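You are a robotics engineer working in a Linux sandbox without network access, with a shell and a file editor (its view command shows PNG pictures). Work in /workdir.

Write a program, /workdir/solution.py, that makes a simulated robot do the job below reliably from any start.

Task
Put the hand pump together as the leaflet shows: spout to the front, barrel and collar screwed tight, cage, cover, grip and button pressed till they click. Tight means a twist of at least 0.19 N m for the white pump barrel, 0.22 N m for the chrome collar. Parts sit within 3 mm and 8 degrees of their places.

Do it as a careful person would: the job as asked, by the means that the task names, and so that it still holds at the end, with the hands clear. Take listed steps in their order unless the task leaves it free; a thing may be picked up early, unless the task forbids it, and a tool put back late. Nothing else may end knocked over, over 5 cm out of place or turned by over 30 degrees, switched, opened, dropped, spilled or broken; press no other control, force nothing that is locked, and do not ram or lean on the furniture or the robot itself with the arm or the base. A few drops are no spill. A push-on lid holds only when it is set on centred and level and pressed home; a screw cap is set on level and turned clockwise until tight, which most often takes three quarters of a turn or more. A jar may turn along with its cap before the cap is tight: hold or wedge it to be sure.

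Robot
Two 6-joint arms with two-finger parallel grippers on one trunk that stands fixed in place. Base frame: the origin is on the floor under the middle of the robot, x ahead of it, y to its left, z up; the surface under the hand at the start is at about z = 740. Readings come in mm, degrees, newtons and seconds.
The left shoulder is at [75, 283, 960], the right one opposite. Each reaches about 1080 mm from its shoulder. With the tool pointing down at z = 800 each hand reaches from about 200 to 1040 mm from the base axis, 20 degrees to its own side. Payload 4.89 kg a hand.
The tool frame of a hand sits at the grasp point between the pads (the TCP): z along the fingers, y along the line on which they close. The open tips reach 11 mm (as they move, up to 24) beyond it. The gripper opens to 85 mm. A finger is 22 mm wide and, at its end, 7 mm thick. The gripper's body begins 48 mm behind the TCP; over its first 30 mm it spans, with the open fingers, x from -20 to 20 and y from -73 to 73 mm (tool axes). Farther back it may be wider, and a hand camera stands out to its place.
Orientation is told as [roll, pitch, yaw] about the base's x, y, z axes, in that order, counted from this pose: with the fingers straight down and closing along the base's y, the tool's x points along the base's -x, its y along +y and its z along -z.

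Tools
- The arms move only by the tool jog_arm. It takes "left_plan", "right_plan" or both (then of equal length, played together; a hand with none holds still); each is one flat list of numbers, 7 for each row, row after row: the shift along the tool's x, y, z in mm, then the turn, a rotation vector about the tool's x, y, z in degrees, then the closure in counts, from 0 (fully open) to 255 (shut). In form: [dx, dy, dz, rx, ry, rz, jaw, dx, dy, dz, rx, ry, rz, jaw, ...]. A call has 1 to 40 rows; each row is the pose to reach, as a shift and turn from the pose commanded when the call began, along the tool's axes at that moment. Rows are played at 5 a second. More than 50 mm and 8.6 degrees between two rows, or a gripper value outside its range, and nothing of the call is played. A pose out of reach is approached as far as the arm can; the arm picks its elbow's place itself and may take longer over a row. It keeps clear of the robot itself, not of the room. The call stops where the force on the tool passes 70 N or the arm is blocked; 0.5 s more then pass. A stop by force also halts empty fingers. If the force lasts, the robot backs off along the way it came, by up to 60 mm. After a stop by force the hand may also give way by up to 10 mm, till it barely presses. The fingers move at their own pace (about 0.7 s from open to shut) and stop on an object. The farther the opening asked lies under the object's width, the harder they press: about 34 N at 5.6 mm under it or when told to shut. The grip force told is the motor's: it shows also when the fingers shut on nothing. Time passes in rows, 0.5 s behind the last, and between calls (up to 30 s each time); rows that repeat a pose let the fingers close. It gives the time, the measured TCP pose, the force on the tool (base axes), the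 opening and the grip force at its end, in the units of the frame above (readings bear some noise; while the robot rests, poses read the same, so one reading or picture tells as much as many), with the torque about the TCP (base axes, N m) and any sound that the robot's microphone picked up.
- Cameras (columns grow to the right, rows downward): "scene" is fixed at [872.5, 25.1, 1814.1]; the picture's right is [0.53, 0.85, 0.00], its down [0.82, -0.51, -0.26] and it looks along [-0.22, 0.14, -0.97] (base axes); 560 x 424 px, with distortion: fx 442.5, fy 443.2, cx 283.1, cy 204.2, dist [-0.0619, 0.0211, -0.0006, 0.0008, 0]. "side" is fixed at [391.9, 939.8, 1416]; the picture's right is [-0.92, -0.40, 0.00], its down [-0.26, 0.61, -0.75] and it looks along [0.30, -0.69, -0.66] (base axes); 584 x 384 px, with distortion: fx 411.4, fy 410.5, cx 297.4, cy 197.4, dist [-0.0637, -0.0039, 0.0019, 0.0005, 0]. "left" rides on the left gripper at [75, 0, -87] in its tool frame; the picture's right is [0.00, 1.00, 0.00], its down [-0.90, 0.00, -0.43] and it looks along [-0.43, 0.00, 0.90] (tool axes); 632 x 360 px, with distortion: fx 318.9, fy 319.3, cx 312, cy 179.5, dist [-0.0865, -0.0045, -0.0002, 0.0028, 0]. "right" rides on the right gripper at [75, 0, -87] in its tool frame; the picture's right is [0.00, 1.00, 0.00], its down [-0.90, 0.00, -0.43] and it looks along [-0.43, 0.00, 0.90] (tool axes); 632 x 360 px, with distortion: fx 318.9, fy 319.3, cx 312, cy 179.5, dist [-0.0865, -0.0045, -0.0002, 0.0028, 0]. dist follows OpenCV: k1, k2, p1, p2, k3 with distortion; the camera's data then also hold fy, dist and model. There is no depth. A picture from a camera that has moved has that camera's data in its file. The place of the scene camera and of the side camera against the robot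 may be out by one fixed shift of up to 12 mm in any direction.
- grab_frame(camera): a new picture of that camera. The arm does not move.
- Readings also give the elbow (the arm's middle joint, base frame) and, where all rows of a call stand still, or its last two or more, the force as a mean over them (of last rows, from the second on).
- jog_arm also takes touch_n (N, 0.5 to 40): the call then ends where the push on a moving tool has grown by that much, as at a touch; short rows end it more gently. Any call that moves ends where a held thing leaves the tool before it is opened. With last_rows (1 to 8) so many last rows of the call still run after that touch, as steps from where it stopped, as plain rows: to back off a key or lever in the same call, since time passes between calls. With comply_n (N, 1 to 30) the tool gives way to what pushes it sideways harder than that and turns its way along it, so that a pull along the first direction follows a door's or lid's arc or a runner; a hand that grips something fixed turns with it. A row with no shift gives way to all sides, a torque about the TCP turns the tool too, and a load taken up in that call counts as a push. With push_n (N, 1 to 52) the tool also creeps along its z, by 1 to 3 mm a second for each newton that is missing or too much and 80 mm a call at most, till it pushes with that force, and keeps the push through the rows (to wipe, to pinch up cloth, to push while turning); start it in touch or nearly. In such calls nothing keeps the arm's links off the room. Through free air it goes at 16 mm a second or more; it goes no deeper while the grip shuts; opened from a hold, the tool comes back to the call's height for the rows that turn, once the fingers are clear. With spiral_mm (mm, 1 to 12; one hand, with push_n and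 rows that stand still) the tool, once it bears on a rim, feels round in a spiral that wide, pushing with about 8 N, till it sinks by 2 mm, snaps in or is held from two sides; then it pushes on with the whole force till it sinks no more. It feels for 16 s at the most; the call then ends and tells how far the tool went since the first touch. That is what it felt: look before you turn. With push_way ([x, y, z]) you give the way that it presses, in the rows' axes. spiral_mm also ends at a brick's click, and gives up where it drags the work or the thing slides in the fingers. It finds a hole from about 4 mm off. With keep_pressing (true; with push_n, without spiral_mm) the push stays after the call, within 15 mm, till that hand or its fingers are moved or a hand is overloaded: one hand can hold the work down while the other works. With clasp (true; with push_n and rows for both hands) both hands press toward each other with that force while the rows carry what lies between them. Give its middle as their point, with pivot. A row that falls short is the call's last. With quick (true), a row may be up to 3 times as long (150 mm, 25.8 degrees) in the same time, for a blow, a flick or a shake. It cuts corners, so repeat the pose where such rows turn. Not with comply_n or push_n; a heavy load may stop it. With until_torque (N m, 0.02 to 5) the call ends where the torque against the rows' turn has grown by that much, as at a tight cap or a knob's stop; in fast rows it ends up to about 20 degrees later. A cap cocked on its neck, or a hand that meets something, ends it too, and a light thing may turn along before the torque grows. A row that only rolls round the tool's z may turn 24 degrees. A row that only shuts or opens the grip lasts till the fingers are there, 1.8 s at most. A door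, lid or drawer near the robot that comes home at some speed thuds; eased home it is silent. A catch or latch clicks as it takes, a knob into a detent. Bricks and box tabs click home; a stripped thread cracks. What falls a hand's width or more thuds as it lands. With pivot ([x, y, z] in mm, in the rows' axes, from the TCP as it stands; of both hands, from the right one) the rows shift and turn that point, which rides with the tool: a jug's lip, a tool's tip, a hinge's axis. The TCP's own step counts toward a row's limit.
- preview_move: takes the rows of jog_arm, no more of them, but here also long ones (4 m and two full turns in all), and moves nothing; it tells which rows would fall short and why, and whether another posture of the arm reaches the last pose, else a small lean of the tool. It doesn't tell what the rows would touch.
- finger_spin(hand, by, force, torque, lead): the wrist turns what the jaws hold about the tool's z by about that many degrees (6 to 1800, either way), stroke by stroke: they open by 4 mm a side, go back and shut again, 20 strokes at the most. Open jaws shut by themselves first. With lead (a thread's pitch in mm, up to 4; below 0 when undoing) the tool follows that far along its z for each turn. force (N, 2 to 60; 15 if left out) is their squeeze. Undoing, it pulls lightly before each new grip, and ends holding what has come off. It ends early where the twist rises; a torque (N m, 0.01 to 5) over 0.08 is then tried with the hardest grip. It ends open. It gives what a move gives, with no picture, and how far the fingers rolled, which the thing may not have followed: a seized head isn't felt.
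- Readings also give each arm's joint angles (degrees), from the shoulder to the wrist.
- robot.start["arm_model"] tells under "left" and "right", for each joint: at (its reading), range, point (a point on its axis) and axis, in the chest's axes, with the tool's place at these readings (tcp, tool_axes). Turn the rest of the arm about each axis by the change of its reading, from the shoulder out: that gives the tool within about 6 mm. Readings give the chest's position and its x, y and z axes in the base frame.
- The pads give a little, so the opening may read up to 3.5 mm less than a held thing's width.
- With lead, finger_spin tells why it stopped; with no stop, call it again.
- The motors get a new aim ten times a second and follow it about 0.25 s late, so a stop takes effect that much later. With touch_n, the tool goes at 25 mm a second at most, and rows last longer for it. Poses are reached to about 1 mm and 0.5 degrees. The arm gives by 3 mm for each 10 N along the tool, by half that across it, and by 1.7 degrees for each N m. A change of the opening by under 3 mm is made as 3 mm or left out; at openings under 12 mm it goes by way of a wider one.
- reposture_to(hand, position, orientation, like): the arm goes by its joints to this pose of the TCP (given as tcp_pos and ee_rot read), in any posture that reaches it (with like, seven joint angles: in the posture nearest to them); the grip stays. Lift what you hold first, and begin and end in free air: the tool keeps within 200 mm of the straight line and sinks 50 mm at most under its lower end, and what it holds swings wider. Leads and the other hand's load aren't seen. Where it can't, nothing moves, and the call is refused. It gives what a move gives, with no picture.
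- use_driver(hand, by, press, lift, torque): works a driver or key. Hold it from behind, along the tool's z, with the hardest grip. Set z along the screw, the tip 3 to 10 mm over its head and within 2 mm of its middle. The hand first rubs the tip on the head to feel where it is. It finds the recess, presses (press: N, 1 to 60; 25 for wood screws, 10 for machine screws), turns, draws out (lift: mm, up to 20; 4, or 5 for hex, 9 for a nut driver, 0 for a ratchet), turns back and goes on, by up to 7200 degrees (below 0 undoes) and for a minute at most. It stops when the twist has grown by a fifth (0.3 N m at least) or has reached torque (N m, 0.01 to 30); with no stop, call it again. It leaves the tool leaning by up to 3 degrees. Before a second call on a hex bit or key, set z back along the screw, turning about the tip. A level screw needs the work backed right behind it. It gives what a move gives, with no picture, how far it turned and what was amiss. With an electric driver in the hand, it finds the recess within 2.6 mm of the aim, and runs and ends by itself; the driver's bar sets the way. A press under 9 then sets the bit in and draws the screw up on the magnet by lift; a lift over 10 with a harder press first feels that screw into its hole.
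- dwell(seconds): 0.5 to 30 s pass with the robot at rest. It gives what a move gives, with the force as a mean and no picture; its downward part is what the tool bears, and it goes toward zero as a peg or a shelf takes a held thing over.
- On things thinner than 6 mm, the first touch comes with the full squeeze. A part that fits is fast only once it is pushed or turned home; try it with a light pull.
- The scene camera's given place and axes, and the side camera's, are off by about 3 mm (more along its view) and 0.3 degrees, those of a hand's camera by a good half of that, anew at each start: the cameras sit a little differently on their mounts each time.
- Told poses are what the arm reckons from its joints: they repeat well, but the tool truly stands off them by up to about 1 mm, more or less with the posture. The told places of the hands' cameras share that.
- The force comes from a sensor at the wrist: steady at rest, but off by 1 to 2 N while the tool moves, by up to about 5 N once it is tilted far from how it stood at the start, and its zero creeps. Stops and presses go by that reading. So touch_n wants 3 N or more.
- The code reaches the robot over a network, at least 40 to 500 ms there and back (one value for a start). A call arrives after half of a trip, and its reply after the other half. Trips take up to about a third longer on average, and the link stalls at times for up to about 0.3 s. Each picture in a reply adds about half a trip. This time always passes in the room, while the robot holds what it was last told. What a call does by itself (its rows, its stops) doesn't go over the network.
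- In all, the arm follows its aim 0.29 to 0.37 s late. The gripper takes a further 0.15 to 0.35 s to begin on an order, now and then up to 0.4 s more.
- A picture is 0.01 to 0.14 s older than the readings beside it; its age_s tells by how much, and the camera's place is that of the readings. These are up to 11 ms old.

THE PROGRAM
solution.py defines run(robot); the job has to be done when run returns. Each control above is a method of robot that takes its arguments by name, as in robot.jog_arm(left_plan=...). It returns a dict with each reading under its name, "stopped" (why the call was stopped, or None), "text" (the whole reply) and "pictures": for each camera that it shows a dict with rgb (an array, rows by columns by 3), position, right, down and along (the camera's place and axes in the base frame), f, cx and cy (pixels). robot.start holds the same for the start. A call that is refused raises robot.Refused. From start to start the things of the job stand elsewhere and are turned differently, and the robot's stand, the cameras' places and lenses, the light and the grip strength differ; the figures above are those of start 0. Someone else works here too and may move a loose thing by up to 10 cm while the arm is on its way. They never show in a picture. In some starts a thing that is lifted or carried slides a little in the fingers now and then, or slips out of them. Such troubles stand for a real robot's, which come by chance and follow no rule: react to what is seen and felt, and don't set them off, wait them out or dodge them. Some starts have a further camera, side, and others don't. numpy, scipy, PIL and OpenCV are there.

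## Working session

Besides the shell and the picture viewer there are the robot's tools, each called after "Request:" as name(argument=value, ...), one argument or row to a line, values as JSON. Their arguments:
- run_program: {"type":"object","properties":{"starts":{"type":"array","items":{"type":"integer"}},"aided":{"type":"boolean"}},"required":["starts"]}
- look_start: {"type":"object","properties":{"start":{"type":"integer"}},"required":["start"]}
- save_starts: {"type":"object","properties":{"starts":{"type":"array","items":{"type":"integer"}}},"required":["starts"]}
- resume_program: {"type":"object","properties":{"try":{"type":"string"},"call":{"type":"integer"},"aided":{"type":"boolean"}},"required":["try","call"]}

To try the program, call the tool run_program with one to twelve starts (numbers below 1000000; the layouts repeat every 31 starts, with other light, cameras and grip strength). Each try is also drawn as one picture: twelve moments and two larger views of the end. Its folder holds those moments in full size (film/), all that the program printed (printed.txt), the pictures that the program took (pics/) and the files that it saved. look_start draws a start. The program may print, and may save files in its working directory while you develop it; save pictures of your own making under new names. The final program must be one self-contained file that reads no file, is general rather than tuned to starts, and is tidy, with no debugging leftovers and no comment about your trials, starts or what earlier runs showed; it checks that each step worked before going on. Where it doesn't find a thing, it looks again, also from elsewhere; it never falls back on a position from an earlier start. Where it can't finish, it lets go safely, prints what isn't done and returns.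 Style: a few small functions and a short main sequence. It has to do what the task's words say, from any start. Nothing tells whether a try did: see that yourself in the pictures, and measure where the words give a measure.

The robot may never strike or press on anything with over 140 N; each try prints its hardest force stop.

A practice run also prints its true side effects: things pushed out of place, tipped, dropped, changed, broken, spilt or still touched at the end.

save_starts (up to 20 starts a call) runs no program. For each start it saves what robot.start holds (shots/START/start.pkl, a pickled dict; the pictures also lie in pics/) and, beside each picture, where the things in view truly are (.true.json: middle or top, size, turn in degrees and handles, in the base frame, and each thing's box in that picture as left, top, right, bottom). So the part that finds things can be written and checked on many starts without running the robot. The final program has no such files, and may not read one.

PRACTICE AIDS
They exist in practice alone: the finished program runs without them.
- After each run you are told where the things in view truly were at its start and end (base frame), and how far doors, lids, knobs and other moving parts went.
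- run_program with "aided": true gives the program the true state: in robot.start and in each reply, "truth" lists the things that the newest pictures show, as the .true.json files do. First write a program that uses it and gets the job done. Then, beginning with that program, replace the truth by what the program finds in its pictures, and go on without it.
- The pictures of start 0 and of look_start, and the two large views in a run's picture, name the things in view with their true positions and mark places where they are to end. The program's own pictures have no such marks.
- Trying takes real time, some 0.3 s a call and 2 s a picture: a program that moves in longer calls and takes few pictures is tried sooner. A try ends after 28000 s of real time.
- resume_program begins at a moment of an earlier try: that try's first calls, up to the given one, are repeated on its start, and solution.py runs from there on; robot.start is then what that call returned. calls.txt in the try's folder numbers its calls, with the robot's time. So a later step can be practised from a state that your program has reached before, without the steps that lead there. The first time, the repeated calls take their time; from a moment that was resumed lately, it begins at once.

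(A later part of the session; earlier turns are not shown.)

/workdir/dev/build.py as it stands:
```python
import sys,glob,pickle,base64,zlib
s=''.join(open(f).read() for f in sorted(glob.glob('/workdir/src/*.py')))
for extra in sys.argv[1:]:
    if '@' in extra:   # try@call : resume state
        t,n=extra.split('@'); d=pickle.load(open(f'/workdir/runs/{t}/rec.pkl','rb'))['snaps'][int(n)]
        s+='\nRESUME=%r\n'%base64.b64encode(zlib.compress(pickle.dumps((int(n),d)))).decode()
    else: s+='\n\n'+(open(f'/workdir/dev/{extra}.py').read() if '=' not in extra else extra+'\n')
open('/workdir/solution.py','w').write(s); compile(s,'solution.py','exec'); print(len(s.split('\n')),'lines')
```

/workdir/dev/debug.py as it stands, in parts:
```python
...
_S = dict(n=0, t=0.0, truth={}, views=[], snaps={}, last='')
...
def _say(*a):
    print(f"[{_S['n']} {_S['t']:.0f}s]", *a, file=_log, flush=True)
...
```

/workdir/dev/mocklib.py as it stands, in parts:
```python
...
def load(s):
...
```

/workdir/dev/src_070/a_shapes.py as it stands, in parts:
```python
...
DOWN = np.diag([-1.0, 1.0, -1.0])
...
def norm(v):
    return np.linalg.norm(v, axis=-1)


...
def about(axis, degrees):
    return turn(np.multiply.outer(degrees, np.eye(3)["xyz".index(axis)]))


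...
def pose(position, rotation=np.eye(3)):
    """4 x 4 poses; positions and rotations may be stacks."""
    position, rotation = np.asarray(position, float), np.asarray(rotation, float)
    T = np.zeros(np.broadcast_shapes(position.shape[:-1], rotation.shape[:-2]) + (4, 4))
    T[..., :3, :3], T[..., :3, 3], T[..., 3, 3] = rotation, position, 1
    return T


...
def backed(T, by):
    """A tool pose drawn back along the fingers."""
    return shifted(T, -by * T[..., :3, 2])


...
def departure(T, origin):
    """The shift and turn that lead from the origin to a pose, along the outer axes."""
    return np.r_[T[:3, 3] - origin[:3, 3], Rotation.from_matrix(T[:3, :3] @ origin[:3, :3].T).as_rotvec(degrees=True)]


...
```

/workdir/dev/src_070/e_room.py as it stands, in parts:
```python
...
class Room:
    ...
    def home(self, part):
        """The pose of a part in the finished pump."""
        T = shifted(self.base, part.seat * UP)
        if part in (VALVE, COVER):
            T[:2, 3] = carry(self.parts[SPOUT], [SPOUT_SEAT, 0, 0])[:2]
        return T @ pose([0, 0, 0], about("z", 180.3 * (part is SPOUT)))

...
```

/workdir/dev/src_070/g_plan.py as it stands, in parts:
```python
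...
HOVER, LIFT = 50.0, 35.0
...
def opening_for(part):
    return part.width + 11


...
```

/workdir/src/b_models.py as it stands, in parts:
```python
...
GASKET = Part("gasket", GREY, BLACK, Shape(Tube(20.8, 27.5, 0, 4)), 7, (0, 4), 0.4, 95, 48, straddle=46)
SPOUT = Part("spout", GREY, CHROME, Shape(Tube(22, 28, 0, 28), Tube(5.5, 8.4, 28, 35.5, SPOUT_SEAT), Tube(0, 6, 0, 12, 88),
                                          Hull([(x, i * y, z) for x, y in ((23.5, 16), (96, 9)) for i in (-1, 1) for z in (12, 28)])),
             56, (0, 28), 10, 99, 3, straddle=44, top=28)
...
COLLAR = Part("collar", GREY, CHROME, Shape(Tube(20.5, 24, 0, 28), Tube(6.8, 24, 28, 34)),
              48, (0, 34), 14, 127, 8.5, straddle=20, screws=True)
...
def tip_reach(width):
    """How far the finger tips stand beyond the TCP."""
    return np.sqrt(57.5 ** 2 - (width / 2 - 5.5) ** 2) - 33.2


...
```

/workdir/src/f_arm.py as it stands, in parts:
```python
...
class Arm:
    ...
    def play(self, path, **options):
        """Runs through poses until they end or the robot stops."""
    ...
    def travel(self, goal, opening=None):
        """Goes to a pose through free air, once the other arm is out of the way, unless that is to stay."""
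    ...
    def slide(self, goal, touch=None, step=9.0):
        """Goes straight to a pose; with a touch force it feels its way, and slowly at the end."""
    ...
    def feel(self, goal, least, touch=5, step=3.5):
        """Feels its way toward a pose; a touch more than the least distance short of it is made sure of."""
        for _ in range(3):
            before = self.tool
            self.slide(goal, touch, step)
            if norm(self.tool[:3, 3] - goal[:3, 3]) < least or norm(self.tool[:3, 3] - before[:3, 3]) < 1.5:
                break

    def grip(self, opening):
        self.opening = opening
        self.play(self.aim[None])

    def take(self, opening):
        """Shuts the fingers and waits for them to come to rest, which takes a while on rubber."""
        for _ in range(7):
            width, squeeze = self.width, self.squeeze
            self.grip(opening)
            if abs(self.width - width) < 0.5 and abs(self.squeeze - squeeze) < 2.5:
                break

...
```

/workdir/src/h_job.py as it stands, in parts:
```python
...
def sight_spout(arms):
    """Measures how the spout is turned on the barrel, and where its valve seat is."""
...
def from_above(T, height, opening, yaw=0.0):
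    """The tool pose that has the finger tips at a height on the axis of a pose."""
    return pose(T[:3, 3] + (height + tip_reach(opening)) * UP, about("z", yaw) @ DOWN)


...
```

```bash
cd /workdir; sed -n '/RESET begin/,$p' runs/078_start2049/log.txt | cut -c1-230 | head -120
```

```text
[386 961s] RESET begin [-98.0, 85.0, -100.0, -88.0]
[387 968s]      . jog l 24  [844.  180.4 952.7] [ 0.3 -0.1  0.1] F [-0.6  0.4  0.2] w 64.8 0.1 tz 0.02 
[388 971s]      . jog l 9 {'touch_n': 5} [844.1 180.3 902.4] [ 0.3 -0.1  0.1] F [-0.4  1.   0.9] w 64.8 0.0 tz 0.02 
[389 976s]      . jog r 20  [713.4 201.6 899.4] [ -0.2 -49.8  -9.8] F [ 1.6  0.5 -0.7] w 39.5 0.0 tz -0.1 
[390 976s] YAWS [-98.0, 85.0, -100.0, -88.0]
[391 980s]      . jog r 16 {'touch_n': 5} [751.2 195.2 867.5] [ -0.2 -49.8  -9.8] F [ 1.7  0.9 -1.1] w 39.5 0.1 tz -0.12 
[392 980s] YAWS [-98.0, 85.0, -100.0, -88.0]
[393 982s]      . jog r 1  [751.1 194.9 867.5] [  0.1 -50.2 -10.1] F [ 1.  -0.8 -0.7] w 23.5 43.4 tz -0.09 
[394 982s] YAWS [-98.0, 85.0, -100.0, -88.0]
[395 982s]      . jog r 1  [751.1 194.9 867.5] [  0.1 -50.2 -10.1] F [ 1.1 -0.9 -1. ] w 23.5 43.7 tz -0.09 
[396 982s] YAWS [-98.0, 85.0, -100.0, -88.0]
[397 984s]      . jog l 1  [844.5 180.  902.3] [-0.2 -0.2  0.1] F [0.1 0.5 0.3] w 48.0 44.2 tz 0.08 
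[398 984s] YAWS [-98.0, 85.0, -100.0, -88.0]
[399 985s]      . jog l 1  [844.5 180.  902.3] [-0.2 -0.2  0.1] F [-0.3  0.5  0.7] w 48.0 43.6 tz 0.02 
[400 985s] YAWS [-98.0, 85.0, -100.0, -88.0]
[401 987s]      . jog l 8  [844.4 180.2 902.6] [-0.1 -0.2 45.1] F [-0.4  1.3  0.7] w 48.0 44.1 tz 0.03 
[402 987s] YAWS [-98.0, 85.0, -100.0, -43.0]
[403 989s]      . jog l 1  [844.4 180.2 902.6] [-0.1 -0.2 45.1] F [0.  0.3 0.4] w 64.8 0.2 tz 0.03 
[404 989s] YAWS [-98.0, 85.0, -100.0, -43.0]
[405 990s]      . jog l 3  [844.4 180.4 941.8] [-0.2 -0.2 45.1] F [0.  1.  0.3] w 64.8 0.0 tz 0.01 
[406 990s] YAWS [-98.0, 85.0, -100.0, -43.0]
[407 992s]      . jog r 3  [749.4 179.5 867.6] [  0.  -50.    0.4] F [ 2.1  0.8 -0.6] w 23.5 43.8 tz -0.07 
[408 992s] YAWS [-98.0, 86.0, -90.0, -43.0]
[408 992s] tighten collar
[409 994s]      . jog l 8  [844.  180.1 952.4] [-0.1  0.1  0.1] F [-0.5  1.1  0.2] w 64.8 0.0 tz 0.0 
[410 994s] YAWS [-98.0, 86.0, -90.0, -43.0]
[411 997s]      . jog l 9 {'touch_n': 5} [844.  179.9 901.7] [-0.1  0.2  0.1] F [-0.2  1.   0.7] w 64.8 0.1 tz 0.03 
[412 997s] YAWS [-98.0, 86.0, -90.0, -43.0]
[413 1013s]      . fin l 0 {'by': 720, 'force': 30, 'torque': 0.45, 'lead': 2} [844.1 180.1 901.8] [ 0.   0.1 -2.4] F [-0.6  0.8  1. ] w 69.5 0.1 tz 0.03 the twist at the wrist rose to the torque asked for fingers rolled: 42.0
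[414 1013s] YAWS [-98.0, 86.0, -90.0, -108.0]
[415 1015s]      . jog l 3  [843.9 179.8 942.1] [ 0.   0.1 -2.4] F [-0.3  1.7  0.1] w 69.5 0.0 tz 0.01 
[416 1015s] YAWS [-98.0, 86.0, -90.0, -108.0]
[417 1016s]      . jog l 3  [844.  179.9 952.4] [0.  0.1 0.2] F [0.2 0.5 0.4] w 64.5 0.1 tz 0.01 
[418 1016s] YAWS [-98.0, 86.0, -90.0, -108.0]
[419 1019s]      . jog l 9 {'touch_n': 5} [843.8 179.4 901.9] [0.  0.1 0.1] F [-0.1  0.4  0.6] w 64.5 0.3 tz 0.03 
[420 1019s] YAWS [-98.0, 86.0, -90.0, -108.0]
[421 1021s]      . jog l 1  [843.9 179.9 902.3] [0.1 0.1 0.1] F [-0.4  1.5  1.4] w 46.8 43.9 tz 0.08 
[422 1021s] YAWS [-98.0, 86.0, -90.0, -108.0]
[423 1022s]      . jog l 1  [843.9 179.9 902.3] [ 0.   0.1 -0.4] F [-0.9  1.   0.3] w 46.8 44.1 tz 0.26 
[424 1022s] YAWS [-98.0, 86.0, -90.0, -108.0]
[425 1023s]      . jog l 1  [843.9 179.9 902.3] [ 0.   0.1 -0.6] F [-0.2  0.5  0.4] w 46.8 43.9 tz 0.47 
[426 1023s] YAWS [-98.0, 86.0, -90.0, -108.0]
[427 1024s]      . jog l 1  [843.9 179.9 902.3] [ 0.   0.1 -1.3] F [-0.5  0.7  0.4] w 46.8 43.8 tz 0.56 
[428 1024s] YAWS [-98.0, 85.0, -90.0, -108.0]
[429 1026s]      . jog l 1  [843.9 179.9 902.2] [ 0.   0.1 -2. ] F [-0.1  0.8  0.6] w 64.5 0.1 tz 0.04 
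[430 1026s] YAWS [-98.0, 86.0, -90.0, -108.0]
[431 1027s]      . jog l 3  [844.  179.9 942.5] [ 0.   0.1 -2. ] F [0.  1.1 0.5] w 64.5 0.1 tz 0.01 
[432 1027s] YAWS [-98.0, 86.0, -90.0, -108.0]
[433 1028s]      . jog r 1  [749.3 179.7 867.5] [  0.  -50.    0.3] F [ 1.8  0.9 -0.3] w 40.0 0.1 tz -0.1 
[434 1028s] YAWS [-98.0, 86.0, -90.0, -108.0]
[435 1030s]      . jog r 3  [711.1 179.4 899.9] [  0.  -50.    0.3] F [ 1.7  0.5 -1.1] w 40.0 0.1 tz -0.07 
[436 1030s] YAWS [-98.0, 86.0, -90.0, -108.0]
[437 1030s] RESET end [-98.0, 86.0, -90.0, -108.0]
[437 1030s] tighten collar
[438 1034s]      . jog r 19  [ 520.5 -540.5 1059.8] [-0.1  0.1  0.1] F [ 0.4  1.3 -0.7] w 40.0 0.1 tz 0.0 
[439 1036s]      . jog l 3  [844.  179.8 952.4] [ 0.   0.1 -0.3] F [0.1 0.9 0.3] w 64.5 0.0 tz 0.02 
[440 1039s]      . jog l 9 {'touch_n': 5} [843.7 179.6 902. ] [ 0.   0.1 -0.3] F [-0.1  1.1  1. ] w 64.5 0.1 tz 0.02 
[441 1052s]      . fin l 0 {'by': 720, 'force': 30, 'torque': 0.45, 'lead': 2} [843.6 179.9 902.2] [ 0.   0.1 -3.3] F [0.  1.  0.5] w 69.5 0.0 tz 0.02 the twist at the wrist rose to the torque asked for fingers rolled: 0.0
[442 1054s]      . jog l 3  [843.8 180.1 942.6] [ 0.   0.1 -3.3] F [ 0.   0.9 -0.1] w 69.5 0.1 tz 0.01 
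[443 1055s]      . jog l 3  [844.3 179.9 952.1] [0.  0.1 0.2] F [-0.6  1.4  0. ] w 64.5 0.0 tz 0.01 
[444 1058s]      . jog l 9 {'touch_n': 5} [844.2 179.7 902.2] [0.  0.1 0.2] F [-0.4  1.8  1. ] w 64.5 0.0 tz 0.03 
[445 1060s]      . jog l 1  [844.3 179.9 902.5] [0.1 0.1 0.2] F [-0.1  1.5  0.7] w 46.8 43.3 tz 0.03 
[446 1061s]      . jog l 1  [844.3 179.9 902.5] [ 0.1  0.1 -0.1] F [-0.5  1.3  0.7] w 46.8 43.9 tz 0.27 
[447 1062s]      . jog l 1  [844.3 179.9 902.5] [ 0.1  0.1 -0.5] F [-0.5  1.1  0.2] w 46.8 43.6 tz 0.38 
[448 1062s]      . jog l 1  [844.3 179.9 902.5] [ 0.1  0.1 -1.2] F [-0.2  1.2  0.7] w 46.8 43.5 tz 0.52 
[449 1064s]      . jog l 1  [844.3 179.9 902.5] [ 0.1  0.1 -2.2] F [-0.3  1.2  1. ] w 64.8 0.1 tz 0.03 
[450 1065s]      . jog l 3  [844.  179.9 942.1] [ 0.1  0.1 -2.2] F [-0.2  0.9  0. ] w 64.8 0.1 tz 0.01 
[451 1067s]      . jog l 4  [789.  188.9 944.1] [ 0.   0.  -0.2] F [-0.5  1.   0.8] w 84.8 0.0 tz 0.01 
[453 1071s]      . jog l 18  [789.4 188.9 944.2] [ -0.2  -0.1 120. ] F [-0.8  0.8  0.4] w 84.8 0.0 tz 0.02 
[455 1077s]      . jog l 24  [789.7 188.8 954. ] [ -0.2  -0.2 -50.2] F [0.2 1.3 0.4] w 84.8 0.1 tz 0.02 
[456 1081s]      . jog l 15  [788.8 188.5 944.5] [   0.1    0.  -135.2] F [-0.6  1.   1.1] w 84.8 0.0 tz 0.02 
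[457 1081s] spout yaw -0.7 seat [788.1 180.8 838.9] -90.0
[458 1081s] CLAMPED [-98.0, 85.0, -90.0, -108.0]
[458 1081s] END cpu 13
```

```bash
cd /workdir; grep -n "INSTALL" runs/069_start2049/log.txt; cat > dev/t_ramp.py <<'EOF'
def _yaws(arm):
    arm.robot.grab_frame(camera='scene'); t=_S['truth']
    return [t.get(k,{}).get('yaw') for k in ('barrel','spout','collar')]
def _screw(arm, part, by, _f=screw):
    _say('RAMP set on', _yaws(arm)); r=_f(arm, part, by); _say('RAMP spun', _yaws(arm)); return r
screw=_screw
def true_spout(arms):
    arm=arms[0]
    grasp = from_above(arm.room.home(COLLAR), COLLAR.tips, COLLAR.width, 75.0)
    arm.travel(backed(grasp, HOVER), opening_for(COLLAR) + 6); arm.feel(grasp, 2, step=9)
    zero=arm.twist; arm.take(COLLAR.width-14)
    def step(d):
        arm.play(np.array([arm.aim @ pose([0, 0, d/180], about("z", d))]*2))
        _say('RAMP %.1f tz %.2f'%(departure(arm.tool,grasp)[5], arm.twist-zero), _yaws(arm)); return arm.twist-zero
    for k in range(9): step(8.0)
    for rep in range(2):
        for k in range(45):
            if step(2.0)>0.85: break
        for k in range(14): step(-2.5)
    arm.grip(70); arm.slide(backed(arm.aim,50))
    raise SystemExit
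BARE=False
_run2=run
def run(robot):
    if BARE: globals()['install']=(lambda f: lambda arms,part: f(arms,part) if part is COLLAR else None)(install)
    _run2(robot)
EOF
python3 dev/build.py debug t_ramp 069_start2049@309
```

```text
55:[68 120s] ==== INSTALL ball last grab_frame
82:[91 177s] ==== INSTALL cage last jog_arm
113:[118 230s] ==== INSTALL barrel last jog_arm
156:[156 389s] ==== INSTALL gasket last jog_arm
193:[189 455s] ==== INSTALL spout last jog_arm
222:[214 508s] ==== INSTALL plunger last jog_arm
270:[257 594s] ==== INSTALL bush last jog_arm
300:[282 650s] ==== INSTALL seal last jog_arm
331:[309 705s] ==== INSTALL collar last jog_arm
399:[383 955s] ==== INSTALL valve last grab_frame
448:[427 1041s] ==== INSTALL cover last jog_arm
500:[474 1132s] ==== INSTALL grip last jog_arm
534:[504 1192s] ==== INSTALL button last jog_arm
1955 lines
```

Request:
resume_program(
  try="069_start2049",
  call=309,
  aided=true,
)

```text
start 2049: the program ran to its end; ended at 960 s after 201 calls; force stops 0; side effects: none; picture: runs/079_start2049/film.png
truly, at the start (base frame, mm): blue valve ball middle [688.0, 325.0, 748.0], turned -30.0 degrees; black gasket middle [740.0, 249.0, 742.0], turned 96.0 degrees; chrome spout middle [732.0, 482.0, 758.0], turned -104.0 degrees; green outlet valve middle [935.0, -28.0, 757.0], turned -166.0 degrees; orange plunger middle [915.0, -118.0, 797.0], turned 53.0 degrees; grey guide bush middle [677.0, 26.0, 748.0], turned -36.0 degrees; red rod seal middle [717.0, -104.0, 750.0], turned -172.0 degrees; yellow ball cage middle [769.0, -15.0, 759.0], turned -67.0 degrees; white pump barrel middle [824.0, 370.0, 785.0], turned -92.0 degrees; chrome valve cover middle [826.0, -203.0, 751.0], turned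 162.0 degrees; chrome collar middle [895.0, 44.0, 765.0], turned -94.0 degrees; black ribbed grip middle [733.0, 386.0, 750.0], turned -83.0 degrees; grey grip button middle [894.0, -37.0, 763.0], turned -94.0 degrees; hand pump leaflet middle [976.0, 418.0, 873.0], turned -87.0 degrees
truly, at the end (base frame, mm): black gasket middle [845.0, 181.0, 837.0], turned 118.0 degrees; chrome spout middle [815.0, 162.0, 857.0], turned -61.0 degrees; green outlet valve middle [935.0, -28.0, 757.0], turned -166.0 degrees; orange plunger middle [844.0, 180.0, 871.0], turned 67.0 degrees; grey guide bush middle [844.0, 180.0, 881.0], turned 20.0 degrees; red rod seal middle [844.0, 180.0, 892.0], turned -103.0 degrees; white pump barrel middle [844.0, 180.0, 835.0], turned -65.0 degrees; chrome valve cover middle [826.0, -203.0, 751.0], turned 162.0 degrees; chrome collar middle [844.0, 180.0, 884.0], turned -54.0 degrees; black ribbed grip middle [733.0, 386.0, 750.0], turned -83.0 degrees; grey grip button middle [894.0, -37.0, 763.0], turned -94.0 degrees; small draining board middle [860.0, -29.0, 750.0], turned -94.0 degrees; hand pump leaflet middle [976.0, 418.0, 873.0], turned -87.0 degrees
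```

```bash
cd /workdir; grep -E "RAMP|heard" runs/079_start2049/log.txt | sed 's/^\[[^]]*\] RAMP//' | paste - - - | cut -c1-200
```

```text
 set on [-98.0, -90.0, -76.0]	 spun [-98.0, -93.0, 25.0]	 -7.9 tz 0.02 [-98.0, -93.0, 17.0]
 -16.0 tz 0.02 [-98.0, -93.0, 9.0]	 -23.9 tz 0.02 [-98.0, -93.0, 1.0]	 -32.0 tz 0.03 [-98.0, -93.0, -7.0]
 -40.0 tz 0.03 [-98.0, -93.0, -15.0]	 -48.0 tz 0.03 [-98.0, -93.0, -23.0]	 -55.9 tz 0.01 [-98.0, -93.0, -31.0]
 -64.1 tz 0.03 [-98.0, -93.0, -39.0]	 -71.9 tz 0.02 [-98.0, -93.0, -47.0]	 -74.0 tz 0.03 [-98.0, -93.0, -49.0]
 -76.0 tz 0.02 [-98.0, -93.0, -51.0]	 -78.1 tz 0.02 [-98.0, -93.0, -53.0]	 -80.2 tz 0.03 [-98.0, -93.0, -55.0]
 -82.0 tz 0.03 [-98.0, -93.0, -57.0]	 -84.0 tz 0.03 [-98.0, -93.0, -59.0]	 -86.1 tz 0.03 [-98.0, -93.0, -61.0]
 -88.1 tz 0.02 [-98.0, -93.0, -63.0]	 -90.1 tz 0.02 [-98.0, -93.0, -64.0]	 -92.1 tz 0.03 [-98.0, -93.0, -66.0]
 -93.8 tz 0.05 [-98.0, -93.0, -68.0]	 -95.8 tz 0.08 [-98.0, -93.0, -70.0]	 -97.9 tz 0.10 [-98.0, -93.0, -71.0]
 -99.7 tz 0.12 [-98.0, -93.0, -72.0]	 -101.8 tz 0.14 [-98.0, -93.0, -74.0]	 -103.7 tz 0.20 [-98.0, -93.0, -76.0]
 -105.4 tz 0.26 [-98.0, -93.0, -78.0]	 -107.4 tz 0.37 [-98.0, -93.0, -79.0]	 -109.1 tz 0.46 [-98.0, -93.0, -81.0]
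 -111.2 tz 0.57 [-98.0, -93.0, -83.0]	 -112.7 tz 0.67 [-98.0, -93.0, -84.0]	 -114.7 tz 0.78 [-98.0, -93.0, -85.0]
 -116.5 tz 0.90 [-98.0, -93.0, -87.0]	 -116.1 tz -0.36 [-98.0, -93.0, -86.0]	 -113.7 tz -0.35 [-95.0, -91.0, -84.0]
 -111.2 tz -0.33 [-93.0, -88.0, -81.0]	 -108.6 tz -0.33 [-90.0, -86.0, -79.0]	 -105.9 tz -0.29 [-87.0, -83.0, -76.0]
 -103.6 tz -0.26 [-85.0, -81.0, -74.0]	 -100.8 tz -0.22 [-82.0, -78.0, -71.0]	 -98.6 tz -0.18 [-80.0, -76.0, -69.0]
 -95.8 tz -0.16 [-77.0, -73.0, -66.0]	 -93.3 tz -0.12 [-75.0, -70.0, -63.0]	 -90.8 tz -0.09 [-72.0, -68.0, -61.0]
 -88.3 tz -0.06 [-70.0, -65.0, -58.0]	 -85.8 tz -0.04 [-67.0, -63.0, -56.0]	 -83.3 tz -0.05 [-65.0, -60.0, -53.0]
 -84.8 tz 0.03 [-66.0, -62.0, -55.0]	 -86.7 tz 0.04 [-68.0, -64.0, -57.0]	 -88.7 tz 0.05 [-70.0, -66.0, -59.0]
 -90.9 tz 0.08 [-72.0, -68.0, -61.0]	 -92.7 tz 0.12 [-74.0, -70.0, -63.0]	 -94.7 tz 0.13 [-76.0, -72.0, -65.0]
 -96.7 tz 0.15 [-78.0, -74.0, -67.0]	 -98.7 tz 0.18 [-80.0, -76.0, -69.0]	 -100.5 tz 0.20 [-82.0, -78.0, -71.0]
 -102.6 tz 0.22 [-84.0, -80.0, -73.0]	 -104.4 tz 0.25 [-86.0, -81.0, -74.0]	 -106.5 tz 0.28 [-88.0, -84.0, -77.0]
 -108.5 tz 0.31 [-90.0, -86.0, -79.0]	 -110.5 tz 0.34 [-92.0, -87.0, -81.0]	 -112.4 tz 0.34 [-94.0, -89.0, -82.0]
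 -114.3 tz 0.34 [-96.0, -91.0, -84.0]	 -116.3 tz 0.34 [-98.0, -93.0, -86.0]	 -117.3 tz 0.93 [-98.0, -93.0, -87.0]
 -117.2 tz -0.22 [-98.0, -93.0, -87.0]	 -114.6 tz -0.34 [-95.0, -91.0, -85.0]	 -112.2 tz -0.34 [-93.0, -88.0, -82.0]
 -109.7 tz -0.32 [-90.0, -86.0, -80.0]	 -107.1 tz -0.27 [-88.0, -83.0, -77.0]	 -104.5 tz -0.26 [-85.0, -81.0, -74.0]
 -102.2 tz -0.23 [-83.0, -78.0, -72.0]	 -99.3 tz -0.20 [-80.0, -76.0, -69.0]	 -97.1 tz -0.17 [-78.0, -73.0, -67.0]
 -94.2 tz -0.13 [-75.0, -70.0, -64.0]	 -91.7 tz -0.09 [-72.0, -68.0, -62.0]	 -89.3 tz -0.06 [-70.0, -66.0, -59.0]
 -86.8 tz -0.06 [-68.0, -63.0, -57.0]	 -84.2 tz -0.04 [-65.0, -61.0, -54.0]	
```

```bash
cd /workdir; python3 dev/build.py debug t_ramp BARE=True 069_start2049@156
```

```text
1958 lines
```

Request:
resume_program(
  try="069_start2049",
  call=156,
  aided=true,
)

```text
start 2049: the program ran to its end; ended at 642 s after 188 calls; force stops 0; side effects: none; picture: runs/080_start2049/film.png
truly, at the start (base frame, mm): blue valve ball middle [688.0, 325.0, 748.0], turned -30.0 degrees; black gasket middle [740.0, 249.0, 742.0], turned 96.0 degrees; chrome spout middle [732.0, 482.0, 758.0], turned -104.0 degrees; green outlet valve middle [935.0, -28.0, 757.0], turned -166.0 degrees; orange plunger middle [915.0, -118.0, 797.0], turned 53.0 degrees; grey guide bush middle [677.0, 26.0, 748.0], turned -36.0 degrees; red rod seal middle [717.0, -104.0, 750.0], turned -172.0 degrees; yellow ball cage middle [769.0, -15.0, 759.0], turned -67.0 degrees; white pump barrel middle [824.0, 370.0, 785.0], turned -92.0 degrees; chrome valve cover middle [826.0, -203.0, 751.0], turned 162.0 degrees; chrome collar middle [895.0, 44.0, 765.0], turned -94.0 degrees; black ribbed grip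 middle [733.0, 386.0, 750.0], turned -83.0 degrees; grey grip button middle [894.0, -37.0, 763.0], turned -94.0 degrees; hand pump leaflet middle [976.0, 418.0, 873.0], turned -87.0 degrees
truly, at the end (base frame, mm): blue valve ball middle [844.0, 180.0, 809.0], turned -30.0 degrees; black gasket middle [740.0, 249.0, 742.0], turned 96.0 degrees; chrome spout middle [732.0, 482.0, 758.0], turned -104.0 degrees; green outlet valve middle [935.0, -27.0, 757.0], turned -166.0 degrees; orange plunger middle [915.0, -118.0, 797.0], turned 53.0 degrees; grey guide bush middle [677.0, 26.0, 748.0], turned -36.0 degrees; red rod seal middle [717.0, -104.0, 750.0], turned -172.0 degrees; yellow ball cage middle [844.0, 180.0, 811.0], turned -41.0 degrees; white pump barrel middle [844.0, 180.0, 835.0], turned -98.0 degrees; chrome valve cover middle [826.0, -203.0, 751.0], turned 162.0 degrees; chrome collar middle [844.0, 180.0, 884.0], turned -62.0 degrees; black ribbed grip middle [733.0, 386.0, 750.0], turned -83.0 degrees; grey grip button middle [894.0, -36.0, 763.0], turned -94.0 degrees; small draining board middle [860.0, -29.0, 750.0], turned -94.0 degrees; hand pump leaflet middle [976.0, 418.0, 873.0], turned -87.0 degrees
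```

```bash
cd /workdir; grep -E "RAMP|heard|TROUBLE|seated" runs/080_start2049/log.txt | sed 's/^\[[^]]*\] RAMP//' | paste - - - | cut -c1-200
```

```text
[195 472s] seated collar [-0.1  0.1  5.8]	 set on [-98.0, -104.0, -94.0]	 spun [-98.0, -104.0, 6.0]
 -7.9 tz 0.03 [-98.0, -104.0, -2.0]	 -16.2 tz 0.03 [-98.0, -104.0, -10.0]	 -24.0 tz 0.02 [-98.0, -104.0, -18.0]
 -31.9 tz 0.03 [-98.0, -104.0, -26.0]	 -40.1 tz 0.02 [-98.0, -104.0, -34.0]	 -47.9 tz 0.04 [-98.0, -104.0, -42.0]
 -56.2 tz 0.03 [-98.0, -104.0, -50.0]	 -63.9 tz 0.03 [-98.0, -104.0, -58.0]	 -71.9 tz 0.03 [-98.0, -104.0, -66.0]
 -73.8 tz 0.06 [-98.0, -104.0, -68.0]	 -75.8 tz 0.07 [-98.0, -104.0, -69.0]	 -77.8 tz 0.12 [-98.0, -104.0, -72.0]
 -79.8 tz 0.12 [-98.0, -104.0, -74.0]	 -81.8 tz 0.16 [-98.0, -104.0, -76.0]	 -83.8 tz 0.18 [-98.0, -104.0, -77.0]
 -85.7 tz 0.20 [-98.0, -104.0, -79.0]	 -87.6 tz 0.22 [-98.0, -104.0, -81.0]	 -89.7 tz 0.24 [-98.0, -104.0, -83.0]
 -91.5 tz 0.27 [-98.0, -104.0, -85.0]	 -93.6 tz 0.28 [-98.0, -104.0, -87.0]	 -95.7 tz 0.29 [-98.0, -104.0, -89.0]
 -97.7 tz 0.31 [-98.0, -104.0, -91.0]	 -99.8 tz 0.31 [-98.0, -104.0, -93.0]	 -100.7 tz 0.92 [-98.0, -104.0, -94.0]
 -100.2 tz -0.29 [-98.0, -104.0, -94.0]	 -97.6 tz -0.28 [-98.0, -104.0, -91.0]	 -95.1 tz -0.29 [-98.0, -104.0, -88.0]
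 -92.5 tz -0.11 [-98.0, -104.0, -88.0]	 -90.3 tz -0.28 [-98.0, -104.0, -88.0]	 -87.6 tz -0.25 [-98.0, -104.0, -86.0]
 -85.0 tz -0.24 [-98.0, -104.0, -83.0]	 -82.5 tz -0.21 [-98.0, -104.0, -81.0]	 -80.0 tz -0.17 [-98.0, -104.0, -78.0]
 -77.5 tz -0.17 [-98.0, -104.0, -76.0]	 -74.7 tz -0.12 [-98.0, -104.0, -73.0]	 -72.3 tz -0.10 [-98.0, -104.0, -71.0]
 -69.8 tz -0.06 [-98.0, -104.0, -68.0]	 -67.2 tz -0.04 [-98.0, -104.0, -65.0]	 -69.2 tz 0.06 [-98.0, -104.0, -68.0]
 -71.0 tz 0.09 [-98.0, -104.0, -69.0]	 -72.9 tz 0.12 [-98.0, -104.0, -71.0]	 -74.8 tz 0.13 [-98.0, -104.0, -73.0]
 -76.8 tz 0.15 [-98.0, -104.0, -75.0]	 -78.8 tz 0.18 [-98.0, -104.0, -78.0]	 -80.7 tz 0.20 [-98.0, -104.0, -80.0]
 -82.7 tz 0.21 [-98.0, -104.0, -82.0]	 -84.9 tz 0.25 [-98.0, -104.0, -84.0]	 -86.6 tz 0.27 [-98.0, -104.0, -85.0]
 -88.7 tz 0.30 [-98.0, -104.0, -88.0]	 -90.5 tz 0.30 [-98.0, -104.0, -89.0]	 -92.5 tz 0.30 [-98.0, -104.0, -91.0]
 -94.6 tz 0.30 [-98.0, -104.0, -93.0]	 -95.2 tz 1.09 [-98.0, -104.0, -94.0]	 -94.9 tz -0.11 [-98.0, -104.0, -94.0]
 -92.7 tz -0.30 [-98.0, -104.0, -92.0]	 -90.0 tz -0.28 [-98.0, -104.0, -89.0]	 -87.7 tz -0.27 [-98.0, -104.0, -87.0]
 -85.1 tz -0.25 [-98.0, -104.0, -84.0]	 -82.7 tz -0.21 [-98.0, -104.0, -82.0]	 -79.9 tz -0.18 [-98.0, -104.0, -79.0]
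 -77.5 tz -0.16 [-98.0, -104.0, -77.0]	 -75.0 tz -0.13 [-98.0, -104.0, -74.0]	 -72.3 tz -0.11 [-98.0, -104.0, -71.0]
 -69.9 tz -0.07 [-98.0, -104.0, -69.0]	 -67.4 tz -0.05 [-98.0, -104.0, -67.0]	 -64.8 tz -0.03 [-98.0, -104.0, -64.0]
 -62.3 tz -0.03 [-98.0, -104.0, -62.0]		
```

```bash
cd /workdir; cat > dev/t_ramp2.py <<'EOF'
def _yaws(arm):
    arm.robot.grab_frame(camera='scene'); t=_S['truth']
    return [t.get(k,{}).get('yaw') for k in ('barrel','spout','collar')]
def _full():
    return {k:_S['truth'].get(k) for k in ('gasket','spout','collar','seal','bush')}
def true_spout(arms):
    arm,right=arms; room=arm.room; sight_spout(arms); _say('FULL',_full())
    grasp = from_above(arm.room.home(COLLAR), COLLAR.tips, COLLAR.width, 75.0)
    arm.travel(backed(grasp, HOVER), opening_for(COLLAR) + 6); arm.feel(grasp, 2, step=9)
    R = about("y", 50.0) @ about("z", 180.0) @ DOWN
    G = pose([84, 0, 20] - (tip_reach(20) - 10) * R[:, 2], R)
    arm.stays = right.stays = True
    right.travel(backed(room.parts[SPOUT] @ G, HOVER), 40); right.feel(room.parts[SPOUT] @ G, 2); right.take(10)
    zero=arm.twist; arm.take(COLLAR.width-14)
    def step(d):
        arm.play(np.array([arm.aim @ pose([0, 0, d/180], about("z", d))]*2))
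        _say('RAMP %.1f tz %.2f'%(departure(arm.tool,grasp)[5], arm.twist-zero), _yaws(arm)); return arm.twist-zero
    for k in range(9): step(8.0)
    for rep in range(2):
        for k in range(45):
            if step(2.0)>1.1: break
        _say('FULL',_full())
        for k in range(18): step(-2.5)
        if rep==0: right.slide(room.home(SPOUT)@G)
    arm.grip(70); arm.slide(backed(arm.aim,50))
    raise SystemExit
EOF
python3 dev/build.py debug t_ramp2 069_start2049@309
```

```text
1955 lines
```

Request:
resume_program(
  try="069_start2049",
  call=309,
  aided=true,
)

```text
start 2049: the program ran to its end; ended at 1028 s after 273 calls; force stops 0; side effects: hp spout is still touched; picture: runs/081_start2049/film.png
truly, at the start (base frame, mm): blue valve ball middle [688.0, 325.0, 748.0], turned -30.0 degrees; black gasket middle [740.0, 249.0, 742.0], turned 96.0 degrees; chrome spout middle [732.0, 482.0, 758.0], turned -104.0 degrees; green outlet valve middle [935.0, -28.0, 757.0], turned -166.0 degrees; orange plunger middle [915.0, -118.0, 797.0], turned 53.0 degrees; grey guide bush middle [677.0, 26.0, 748.0], turned -36.0 degrees; red rod seal middle [717.0, -104.0, 750.0], turned -172.0 degrees; yellow ball cage middle [769.0, -15.0, 759.0], turned -67.0 degrees; white pump barrel middle [824.0, 370.0, 785.0], turned -92.0 degrees; chrome valve cover middle [826.0, -203.0, 751.0], turned 162.0 degrees; chrome collar middle [895.0, 44.0, 765.0], turned -94.0 degrees; black ribbed grip middle [733.0, 386.0, 750.0], turned -83.0 degrees; grey grip button middle [894.0, -37.0, 763.0], turned -94.0 degrees; hand pump leaflet middle [976.0, 418.0, 873.0], turned -87.0 degrees
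truly, at the end (base frame, mm): black gasket middle [845.0, 181.0, 837.0], turned 89.0 degrees; chrome spout middle [810.0, 179.0, 857.0], turned -90.0 degrees; green outlet valve middle [935.0, -28.0, 757.0], turned -166.0 degrees; orange plunger middle [844.0, 180.0, 871.0], turned 67.0 degrees; grey guide bush middle [844.0, 180.0, 881.0], turned -9.0 degrees; white pump barrel middle [844.0, 180.0, 835.0], turned -94.0 degrees; chrome valve cover middle [826.0, -203.0, 751.0], turned 162.0 degrees; chrome collar middle [844.0, 180.0, 884.0], turned -82.0 degrees; black ribbed grip middle [733.0, 386.0, 750.0], turned -83.0 degrees; grey grip button middle [894.0, -36.0, 763.0], turned -94.0 degrees; small draining board middle [860.0, -29.0, 750.0], turned -94.0 degrees; hand pump leaflet middle [976.0, 418.0, 873.0], turned -87.0 degrees
```

```bash
cd /workdir; grep -E "RAMP|heard|TROUBLE|seated" runs/081_start2049/log.txt | sed 's/^\[[^]]*\] RAMP//; s/\.0,/,/g; s/\.0\]/]/' | paste - - - - | cut -c1-200; grep FULL runs/081_start2049/log.txt | cut -c1-1200
```

```text
[339 773s] seated collar [ 0.2 -0.1  6.1]	 -8.0 tz 0.02 [-98, -93, 18]	 -15.9 tz 0.03 [-98, -93, 11]	 -23.7 tz 0.02 [-98, -93, 3]
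 -32.0 tz 0.04 [-98, -93, -5]	 -40.0 tz 0.03 [-98, -93, -13]	 -47.8 tz 0.04 [-98, -93, -21]	 -55.9 tz 0.04 [-98, -93, -29]
 -63.7 tz 0.02 [-98, -93, -36]	 -72.0 tz 0.03 [-98, -93, -45]	 -73.9 tz 0.02 [-98, -93, -46]	 -75.9 tz 0.04 [-98, -93, -48]
 -77.9 tz 0.05 [-98, -93, -50]	 -79.9 tz 0.04 [-98, -93, -52]	 -81.9 tz 0.03 [-98, -93, -54]	 -83.8 tz 0.04 [-98, -93, -56]
 -85.8 tz 0.04 [-98, -93, -58]	 -87.9 tz 0.04 [-98, -93, -60]	 -89.8 tz 0.03 [-98, -93, -62]	 -91.8 tz 0.05 [-98, -93, -64]
 -93.8 tz 0.00 [-98, -93, -66]	 -95.8 tz 0.09 [-98, -93, -66]	 -97.7 tz 0.10 [-98, -93, -68]	 -99.5 tz 0.17 [-98, -93, -70]
 -101.7 tz 0.19 [-98, -93, -72]	 -103.4 tz 0.22 [-98, -93, -74]	 -105.6 tz 0.22 [-98, -93, -76]	 -107.7 tz 0.31 [-98, -93, -78]
 -109.5 tz 0.35 [-98, -93, -80]	 -111.6 tz 0.37 [-98, -93, -82]	 -113.2 tz 0.35 [-98, -93, -84]	 -115.2 tz 0.31 [-98, -93, -86]
 -117.0 tz 0.41 [-98, -93, -88]	 -119.5 tz 0.50 [-98, -93, -90]	 -121.1 tz 0.51 [-98, -93, -92]	 -123.0 tz 0.55 [-98, -93, -93]
 -125.0 tz 0.61 [-98, -93, -95]	 -127.0 tz 0.61 [-98, -93, -97]	 -128.9 tz 0.68 [-98, -93, -99]	 -130.8 tz 0.70 [-98, -93, -101]
 -132.6 tz 0.73 [-98, -93, -103]	 -134.4 tz 0.75 [-98, -93, -104]	 -136.7 tz 0.80 [-98, -93, -107]	 -138.3 tz 0.76 [-98, -93, -108]
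 -140.5 tz 0.88 [-98, -93, -110]	 -142.6 tz 0.89 [-98, -93, -112]	 -144.5 tz 0.94 [-98, -93, -114]	 -146.4 tz 0.97 [-98, -94, -116]
 -148.2 tz 1.03 [-98, -94, -118]	 -150.1 tz 1.08 [-98, -94, -119]	 -152.0 tz 1.07 [-98, -94, -121]	 -154.2 tz 1.14 [-98, -94, -123]
 -154.0 tz -0.17 [-98, -93, -123]	 -152.4 tz -0.84 [-97, -92, -122]	 -150.3 tz -0.99 [-96, -92, -121]	 -147.7 tz -0.91 [-96, -92, -118]
 -145.1 tz -0.88 [-96, -92, -116]	 -142.5 tz -0.87 [-96, -92, -113]	 -139.8 tz -0.81 [-96, -92, -110]	 -137.4 tz -0.78 [-96, -92, -108]
 -134.8 tz -0.74 [-96, -92, -105]	 -132.2 tz -0.56 [-96, -92, -103]	 -129.6 tz -0.65 [-96, -92, -100]	 -126.9 tz -0.60 [-96, -92, -97]
 -124.5 tz -0.54 [-96, -92, -95]	 -122.1 tz -0.51 [-96, -92, -93]	 -119.2 tz -0.47 [-96, -92, -90]	 -116.9 tz -0.38 [-96, -92, -88]
 -114.3 tz -0.41 [-96, -92, -85]	 -111.8 tz -0.34 [-96, -92, -83]	 -112.2 tz 0.43 [-96, -91, -83]	 -114.1 tz 0.48 [-96, -91, -85]
 -116.1 tz 0.50 [-96, -91, -87]	 -118.2 tz 0.54 [-96, -91, -89]	 -119.9 tz 0.50 [-96, -91, -90]	 -122.0 tz 0.47 [-96, -91, -92]
 -124.1 tz 0.64 [-96, -91, -94]	 -126.0 tz 0.68 [-96, -91, -96]	 -128.0 tz 0.71 [-96, -91, -98]	 -130.0 tz 0.65 [-96, -91, -100]
 -131.8 tz 0.79 [-96, -91, -102]	 -133.5 tz 0.68 [-96, -91, -104]	 -135.7 tz 0.83 [-96, -91, -106]	 -137.6 tz 0.86 [-96, -91, -108]
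 -139.5 tz 0.92 [-96, -91, -109]	 -141.4 tz 0.88 [-96, -91, -111]	 -143.4 tz 0.97 [-96, -92, -113]	 -145.2 tz 0.99 [-96, -92, -115]
 -147.3 tz 1.04 [-96, -92, -117]	 -149.0 tz 1.07 [-96, -92, -118]	 -150.9 tz 1.09 [-96, -92, -120]	 -153.1 tz 1.13 [-96, -92, -122]
 -152.8 tz -0.06 [-96, -92, -122]	 -151.3 tz -0.76 [-95, -91, -121]	 -149.4 tz -0.99 [-94, -90, -120]	 -146.6 tz -0.96 [-94, -90, -117]
 -144.1 tz -0.91 [-94, -90, -115]	 -141.5 tz -0.85 [-94, -90, -112]	 -138.9 tz -0.82 [-94, -90, -110]	 -136.5 tz -0.75 [-94, -90, -107]
 -133.7 tz -0.76 [-94, -90, -104]	 -131.3 tz -0.64 [-94, -90, -102]	 -128.7 tz -0.65 [-94, -90, -99]	 -126.1 tz -0.61 [-94, -90, -97]
 -123.3 tz -0.49 [-94, -90, -94]	 -120.9 tz -0.56 [-94, -90, -92]	 -118.6 tz -0.52 [-94, -90, -89]	 -115.6 tz -0.41 [-94, -90, -86]
 -113.2 tz -0.41 [-94, -90, -84]	 -110.8 tz -0.36 [-94, -90, -82]		
[353 871s] FULL {'gasket': {'name': 'black gasket', 'centre': [845.0, 180.0, 837.0], 'size': [56.0, 56.0, 4.0], 'yaw': 85.0, 'tilt': 0, 'foot_top_z': [835.0, 839.0]}, 'spout': {'name': 'chrome spout', 'centre': [810.0, 181.0, 857.0], 'size': [56.0, 125.0, 36.0], 'yaw': -93.0, 'tilt': 1, 'foot_top_z': [838.0, 876.0]}, 'collar': {'name': 'chrome collar', 'centre': [844.0, 180.0, 885.0], 'size': [48.0, 48.0, 34.0], 'yaw': 27.0, 'tilt': 0, 'foot_top_z': [868.0, 902.0]}, 'seal': {'name': 'red rod seal', 'centre': [844.0, 180.0, 892.0], 'size': [25.0, 25.0, 5.0], 'yaw': -136.0, 'tilt': 0, 'foot_top_z': [889.0, 894.0]}, 'bush': {'name': 'grey guide bush', 'centre': [844.0, 180.0, 881.0], 'size': [37.0, 37.0, 16.0], 'yaw': -13.0, 'tilt': 0, 'foot_top_z': [873.0, 889.0]}}
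[463 954s] FULL {'gasket': {'name': 'black gasket', 'centre': [845.0, 180.0, 837.0], 'size': [56.0, 56.0, 4.0], 'yaw': 85.0, 'tilt': 0, 'foot_top_z': [835.0, 839.0]}, 'spout': {'name': 'chrome spout', 'centre': [810.0, 181.0, 857.0], 'size': [56.0, 125.0, 36.0], 'yaw': -94.0, 'tilt': 0, 'foot_top_z': [839.0, 875.0]}, 'collar': {'name': 'chrome collar', 'centre': [844.0, 180.0, 884.0], 'size': [48.0, 48.0, 34.0], 'yaw': -123.0, 'tilt': 0, 'foot_top_z': [867.0, 901.0]}, 'seal': {'name': 'red rod seal', 'centre': [844.0, 180.0, 892.0], 'size': [25.0, 25.0, 5.0], 'yaw': -136.0, 'tilt': 0, 'foot_top_z': [889.0, 894.0]}, 'bush': {'name': 'grey guide bush', 'centre': [844.0, 180.0, 881.0], 'size': [37.0, 37.0, 16.0], 'yaw': -13.0, 'tilt': 0, 'foot_top_z': [873.0, 889.0]}}
[544 1003s] FULL {'gasket': {'name': 'black gasket', 'centre': [845.0, 180.0, 837.0], 'size': [56.0, 56.0, 4.0], 'yaw': 87.0, 'tilt': 0, 'foot_top_z': [835.0, 839.0]}, 'spout': {'name': 'chrome spout', 'centre': [810.0, 180.0, 857.0], 'size': [56.0, 125.0, 36.0], 'yaw': -92.0, 'tilt': 0, 'foot_top_z': [839.0, 875.0]}, 'collar': {'name': 'chrome collar', 'centre': [844.0, 180.0, 884.0], 'size': [48.0, 48.0, 34.0], 'yaw': -122.0, 'tilt': 0, 'foot_top_z': [867.0, 901.0]}, 'seal': {'name': 'red rod seal', 'centre': [844.0, 180.0, 892.0], 'size': [25.0, 25.0, 5.0], 'yaw': -136.0, 'tilt': 0, 'foot_top_z': [889.0, 894.0]}, 'bush': {'name': 'grey guide bush', 'centre': [844.0, 180.0, 881.0], 'size': [37.0, 37.0, 16.0], 'yaw': -11.0, 'tilt': 0, 'foot_top_z': [873.0, 889.0]}}
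```

```bash
cd /workdir; python3 - <<'EOF'
import pickle
V={1:('spout',),2:('spout',),3:('plunger','bush','seal'),7:('gasket',),12:('gasket',),13:('seal',),18:(),19:('gasket','spout','plunger','bush','seal')}
M={tuple(pickle.load(open(f'/workdir/shots/{s}/start.pkl','rb'))['left_tcp_pos']):v for s,v in V.items()}
open('/workdir/dev/t_ramp3.py','w').write('VARIANTS=%r\n'%M+'''
def _yaws(arm):
    arm.robot.grab_frame(camera='scene'); t=_S['truth']
    return [t.get(k,{}).get('yaw') for k in ('barrel','spout','collar')]
def _screw(arm, part, by, _f=screw):
    _say('RAMP set on', part.name, _yaws(arm)); r=_f(arm, part, by); _say('RAMP spun', _yaws(arm)); return r
screw=_screw
def true_spout(arms):
    arm,right=arms; room=arm.room
    if SPOUT in room.fitted: sight_spout(arms)
    grasp = from_above(arm.room.home(COLLAR), COLLAR.tips, COLLAR.width, 100.0)
    arm.travel(backed(grasp, HOVER), opening_for(COLLAR) + 6); arm.feel(grasp, 2, step=9)
    if SPOUT in room.fitted and GASKET in room.fitted and HOLD:
        R = about("y", 50.0) @ about("z", 180.0) @ DOWN
        G = pose([84, 0, 20] - (tip_reach(20) - 10) * R[:, 2], R)
        arm.stays = right.stays = True
        right.travel(backed(room.parts[SPOUT] @ G, HOVER), 40); right.feel(room.parts[SPOUT] @ G, 2); right.take(10)
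    zero=arm.twist; arm.take(COLLAR.width-14); turned=[0]
    def step(d):
        arm.play(np.array([arm.aim @ pose([0, 0, d/180], about("z", d))]*2)); turned[0]+=d
        _say('RAMP %.1f tz %.2f'%(980+turned[0], arm.twist-zero), _yaws(arm)); return arm.twist-zero
    for k in range(8): step(8.0)
    for k in range(52):
        if step(2.5)>1.6: break
    arm.grip(70); arm.slide(backed(arm.aim,50))
    raise SystemExit
HOLD=True
_run2=run
def run(robot):
    skip=min(VARIANTS.items(), key=lambda kv: norm(np.array(kv[0])-robot.start['left_tcp_pos']))[1]
    _say('RAMP without', skip); print('without',skip)
    if 'gasket' in skip: SPOUT.seat-=4
    globals()['install']=(lambda f: lambda arms,part: None if part.name in skip else f(arms,part))(install)
    _run2(robot)
''')
print(M)
EOF
python3 dev/build.py debug t_ramp3
```

```text
{(525.2, 195.9, 1103.9): ('spout',), (528.4, 188.1, 1004.3): ('spout',), (603.3, 296.8, 1110.3): ('plunger', 'bush', 'seal'), (587.3, 111.6, 1029.1): ('gasket',), (608.3, 255.3, 1102.1): ('gasket',), (566.8, 243.3, 1024.1): ('seal',), (685.6, 282.8, 1054.0): (), (565.6, 271.0, 1100.0): ('gasket', 'spout', 'plunger', 'bush', 'seal')}
1962 lines
```

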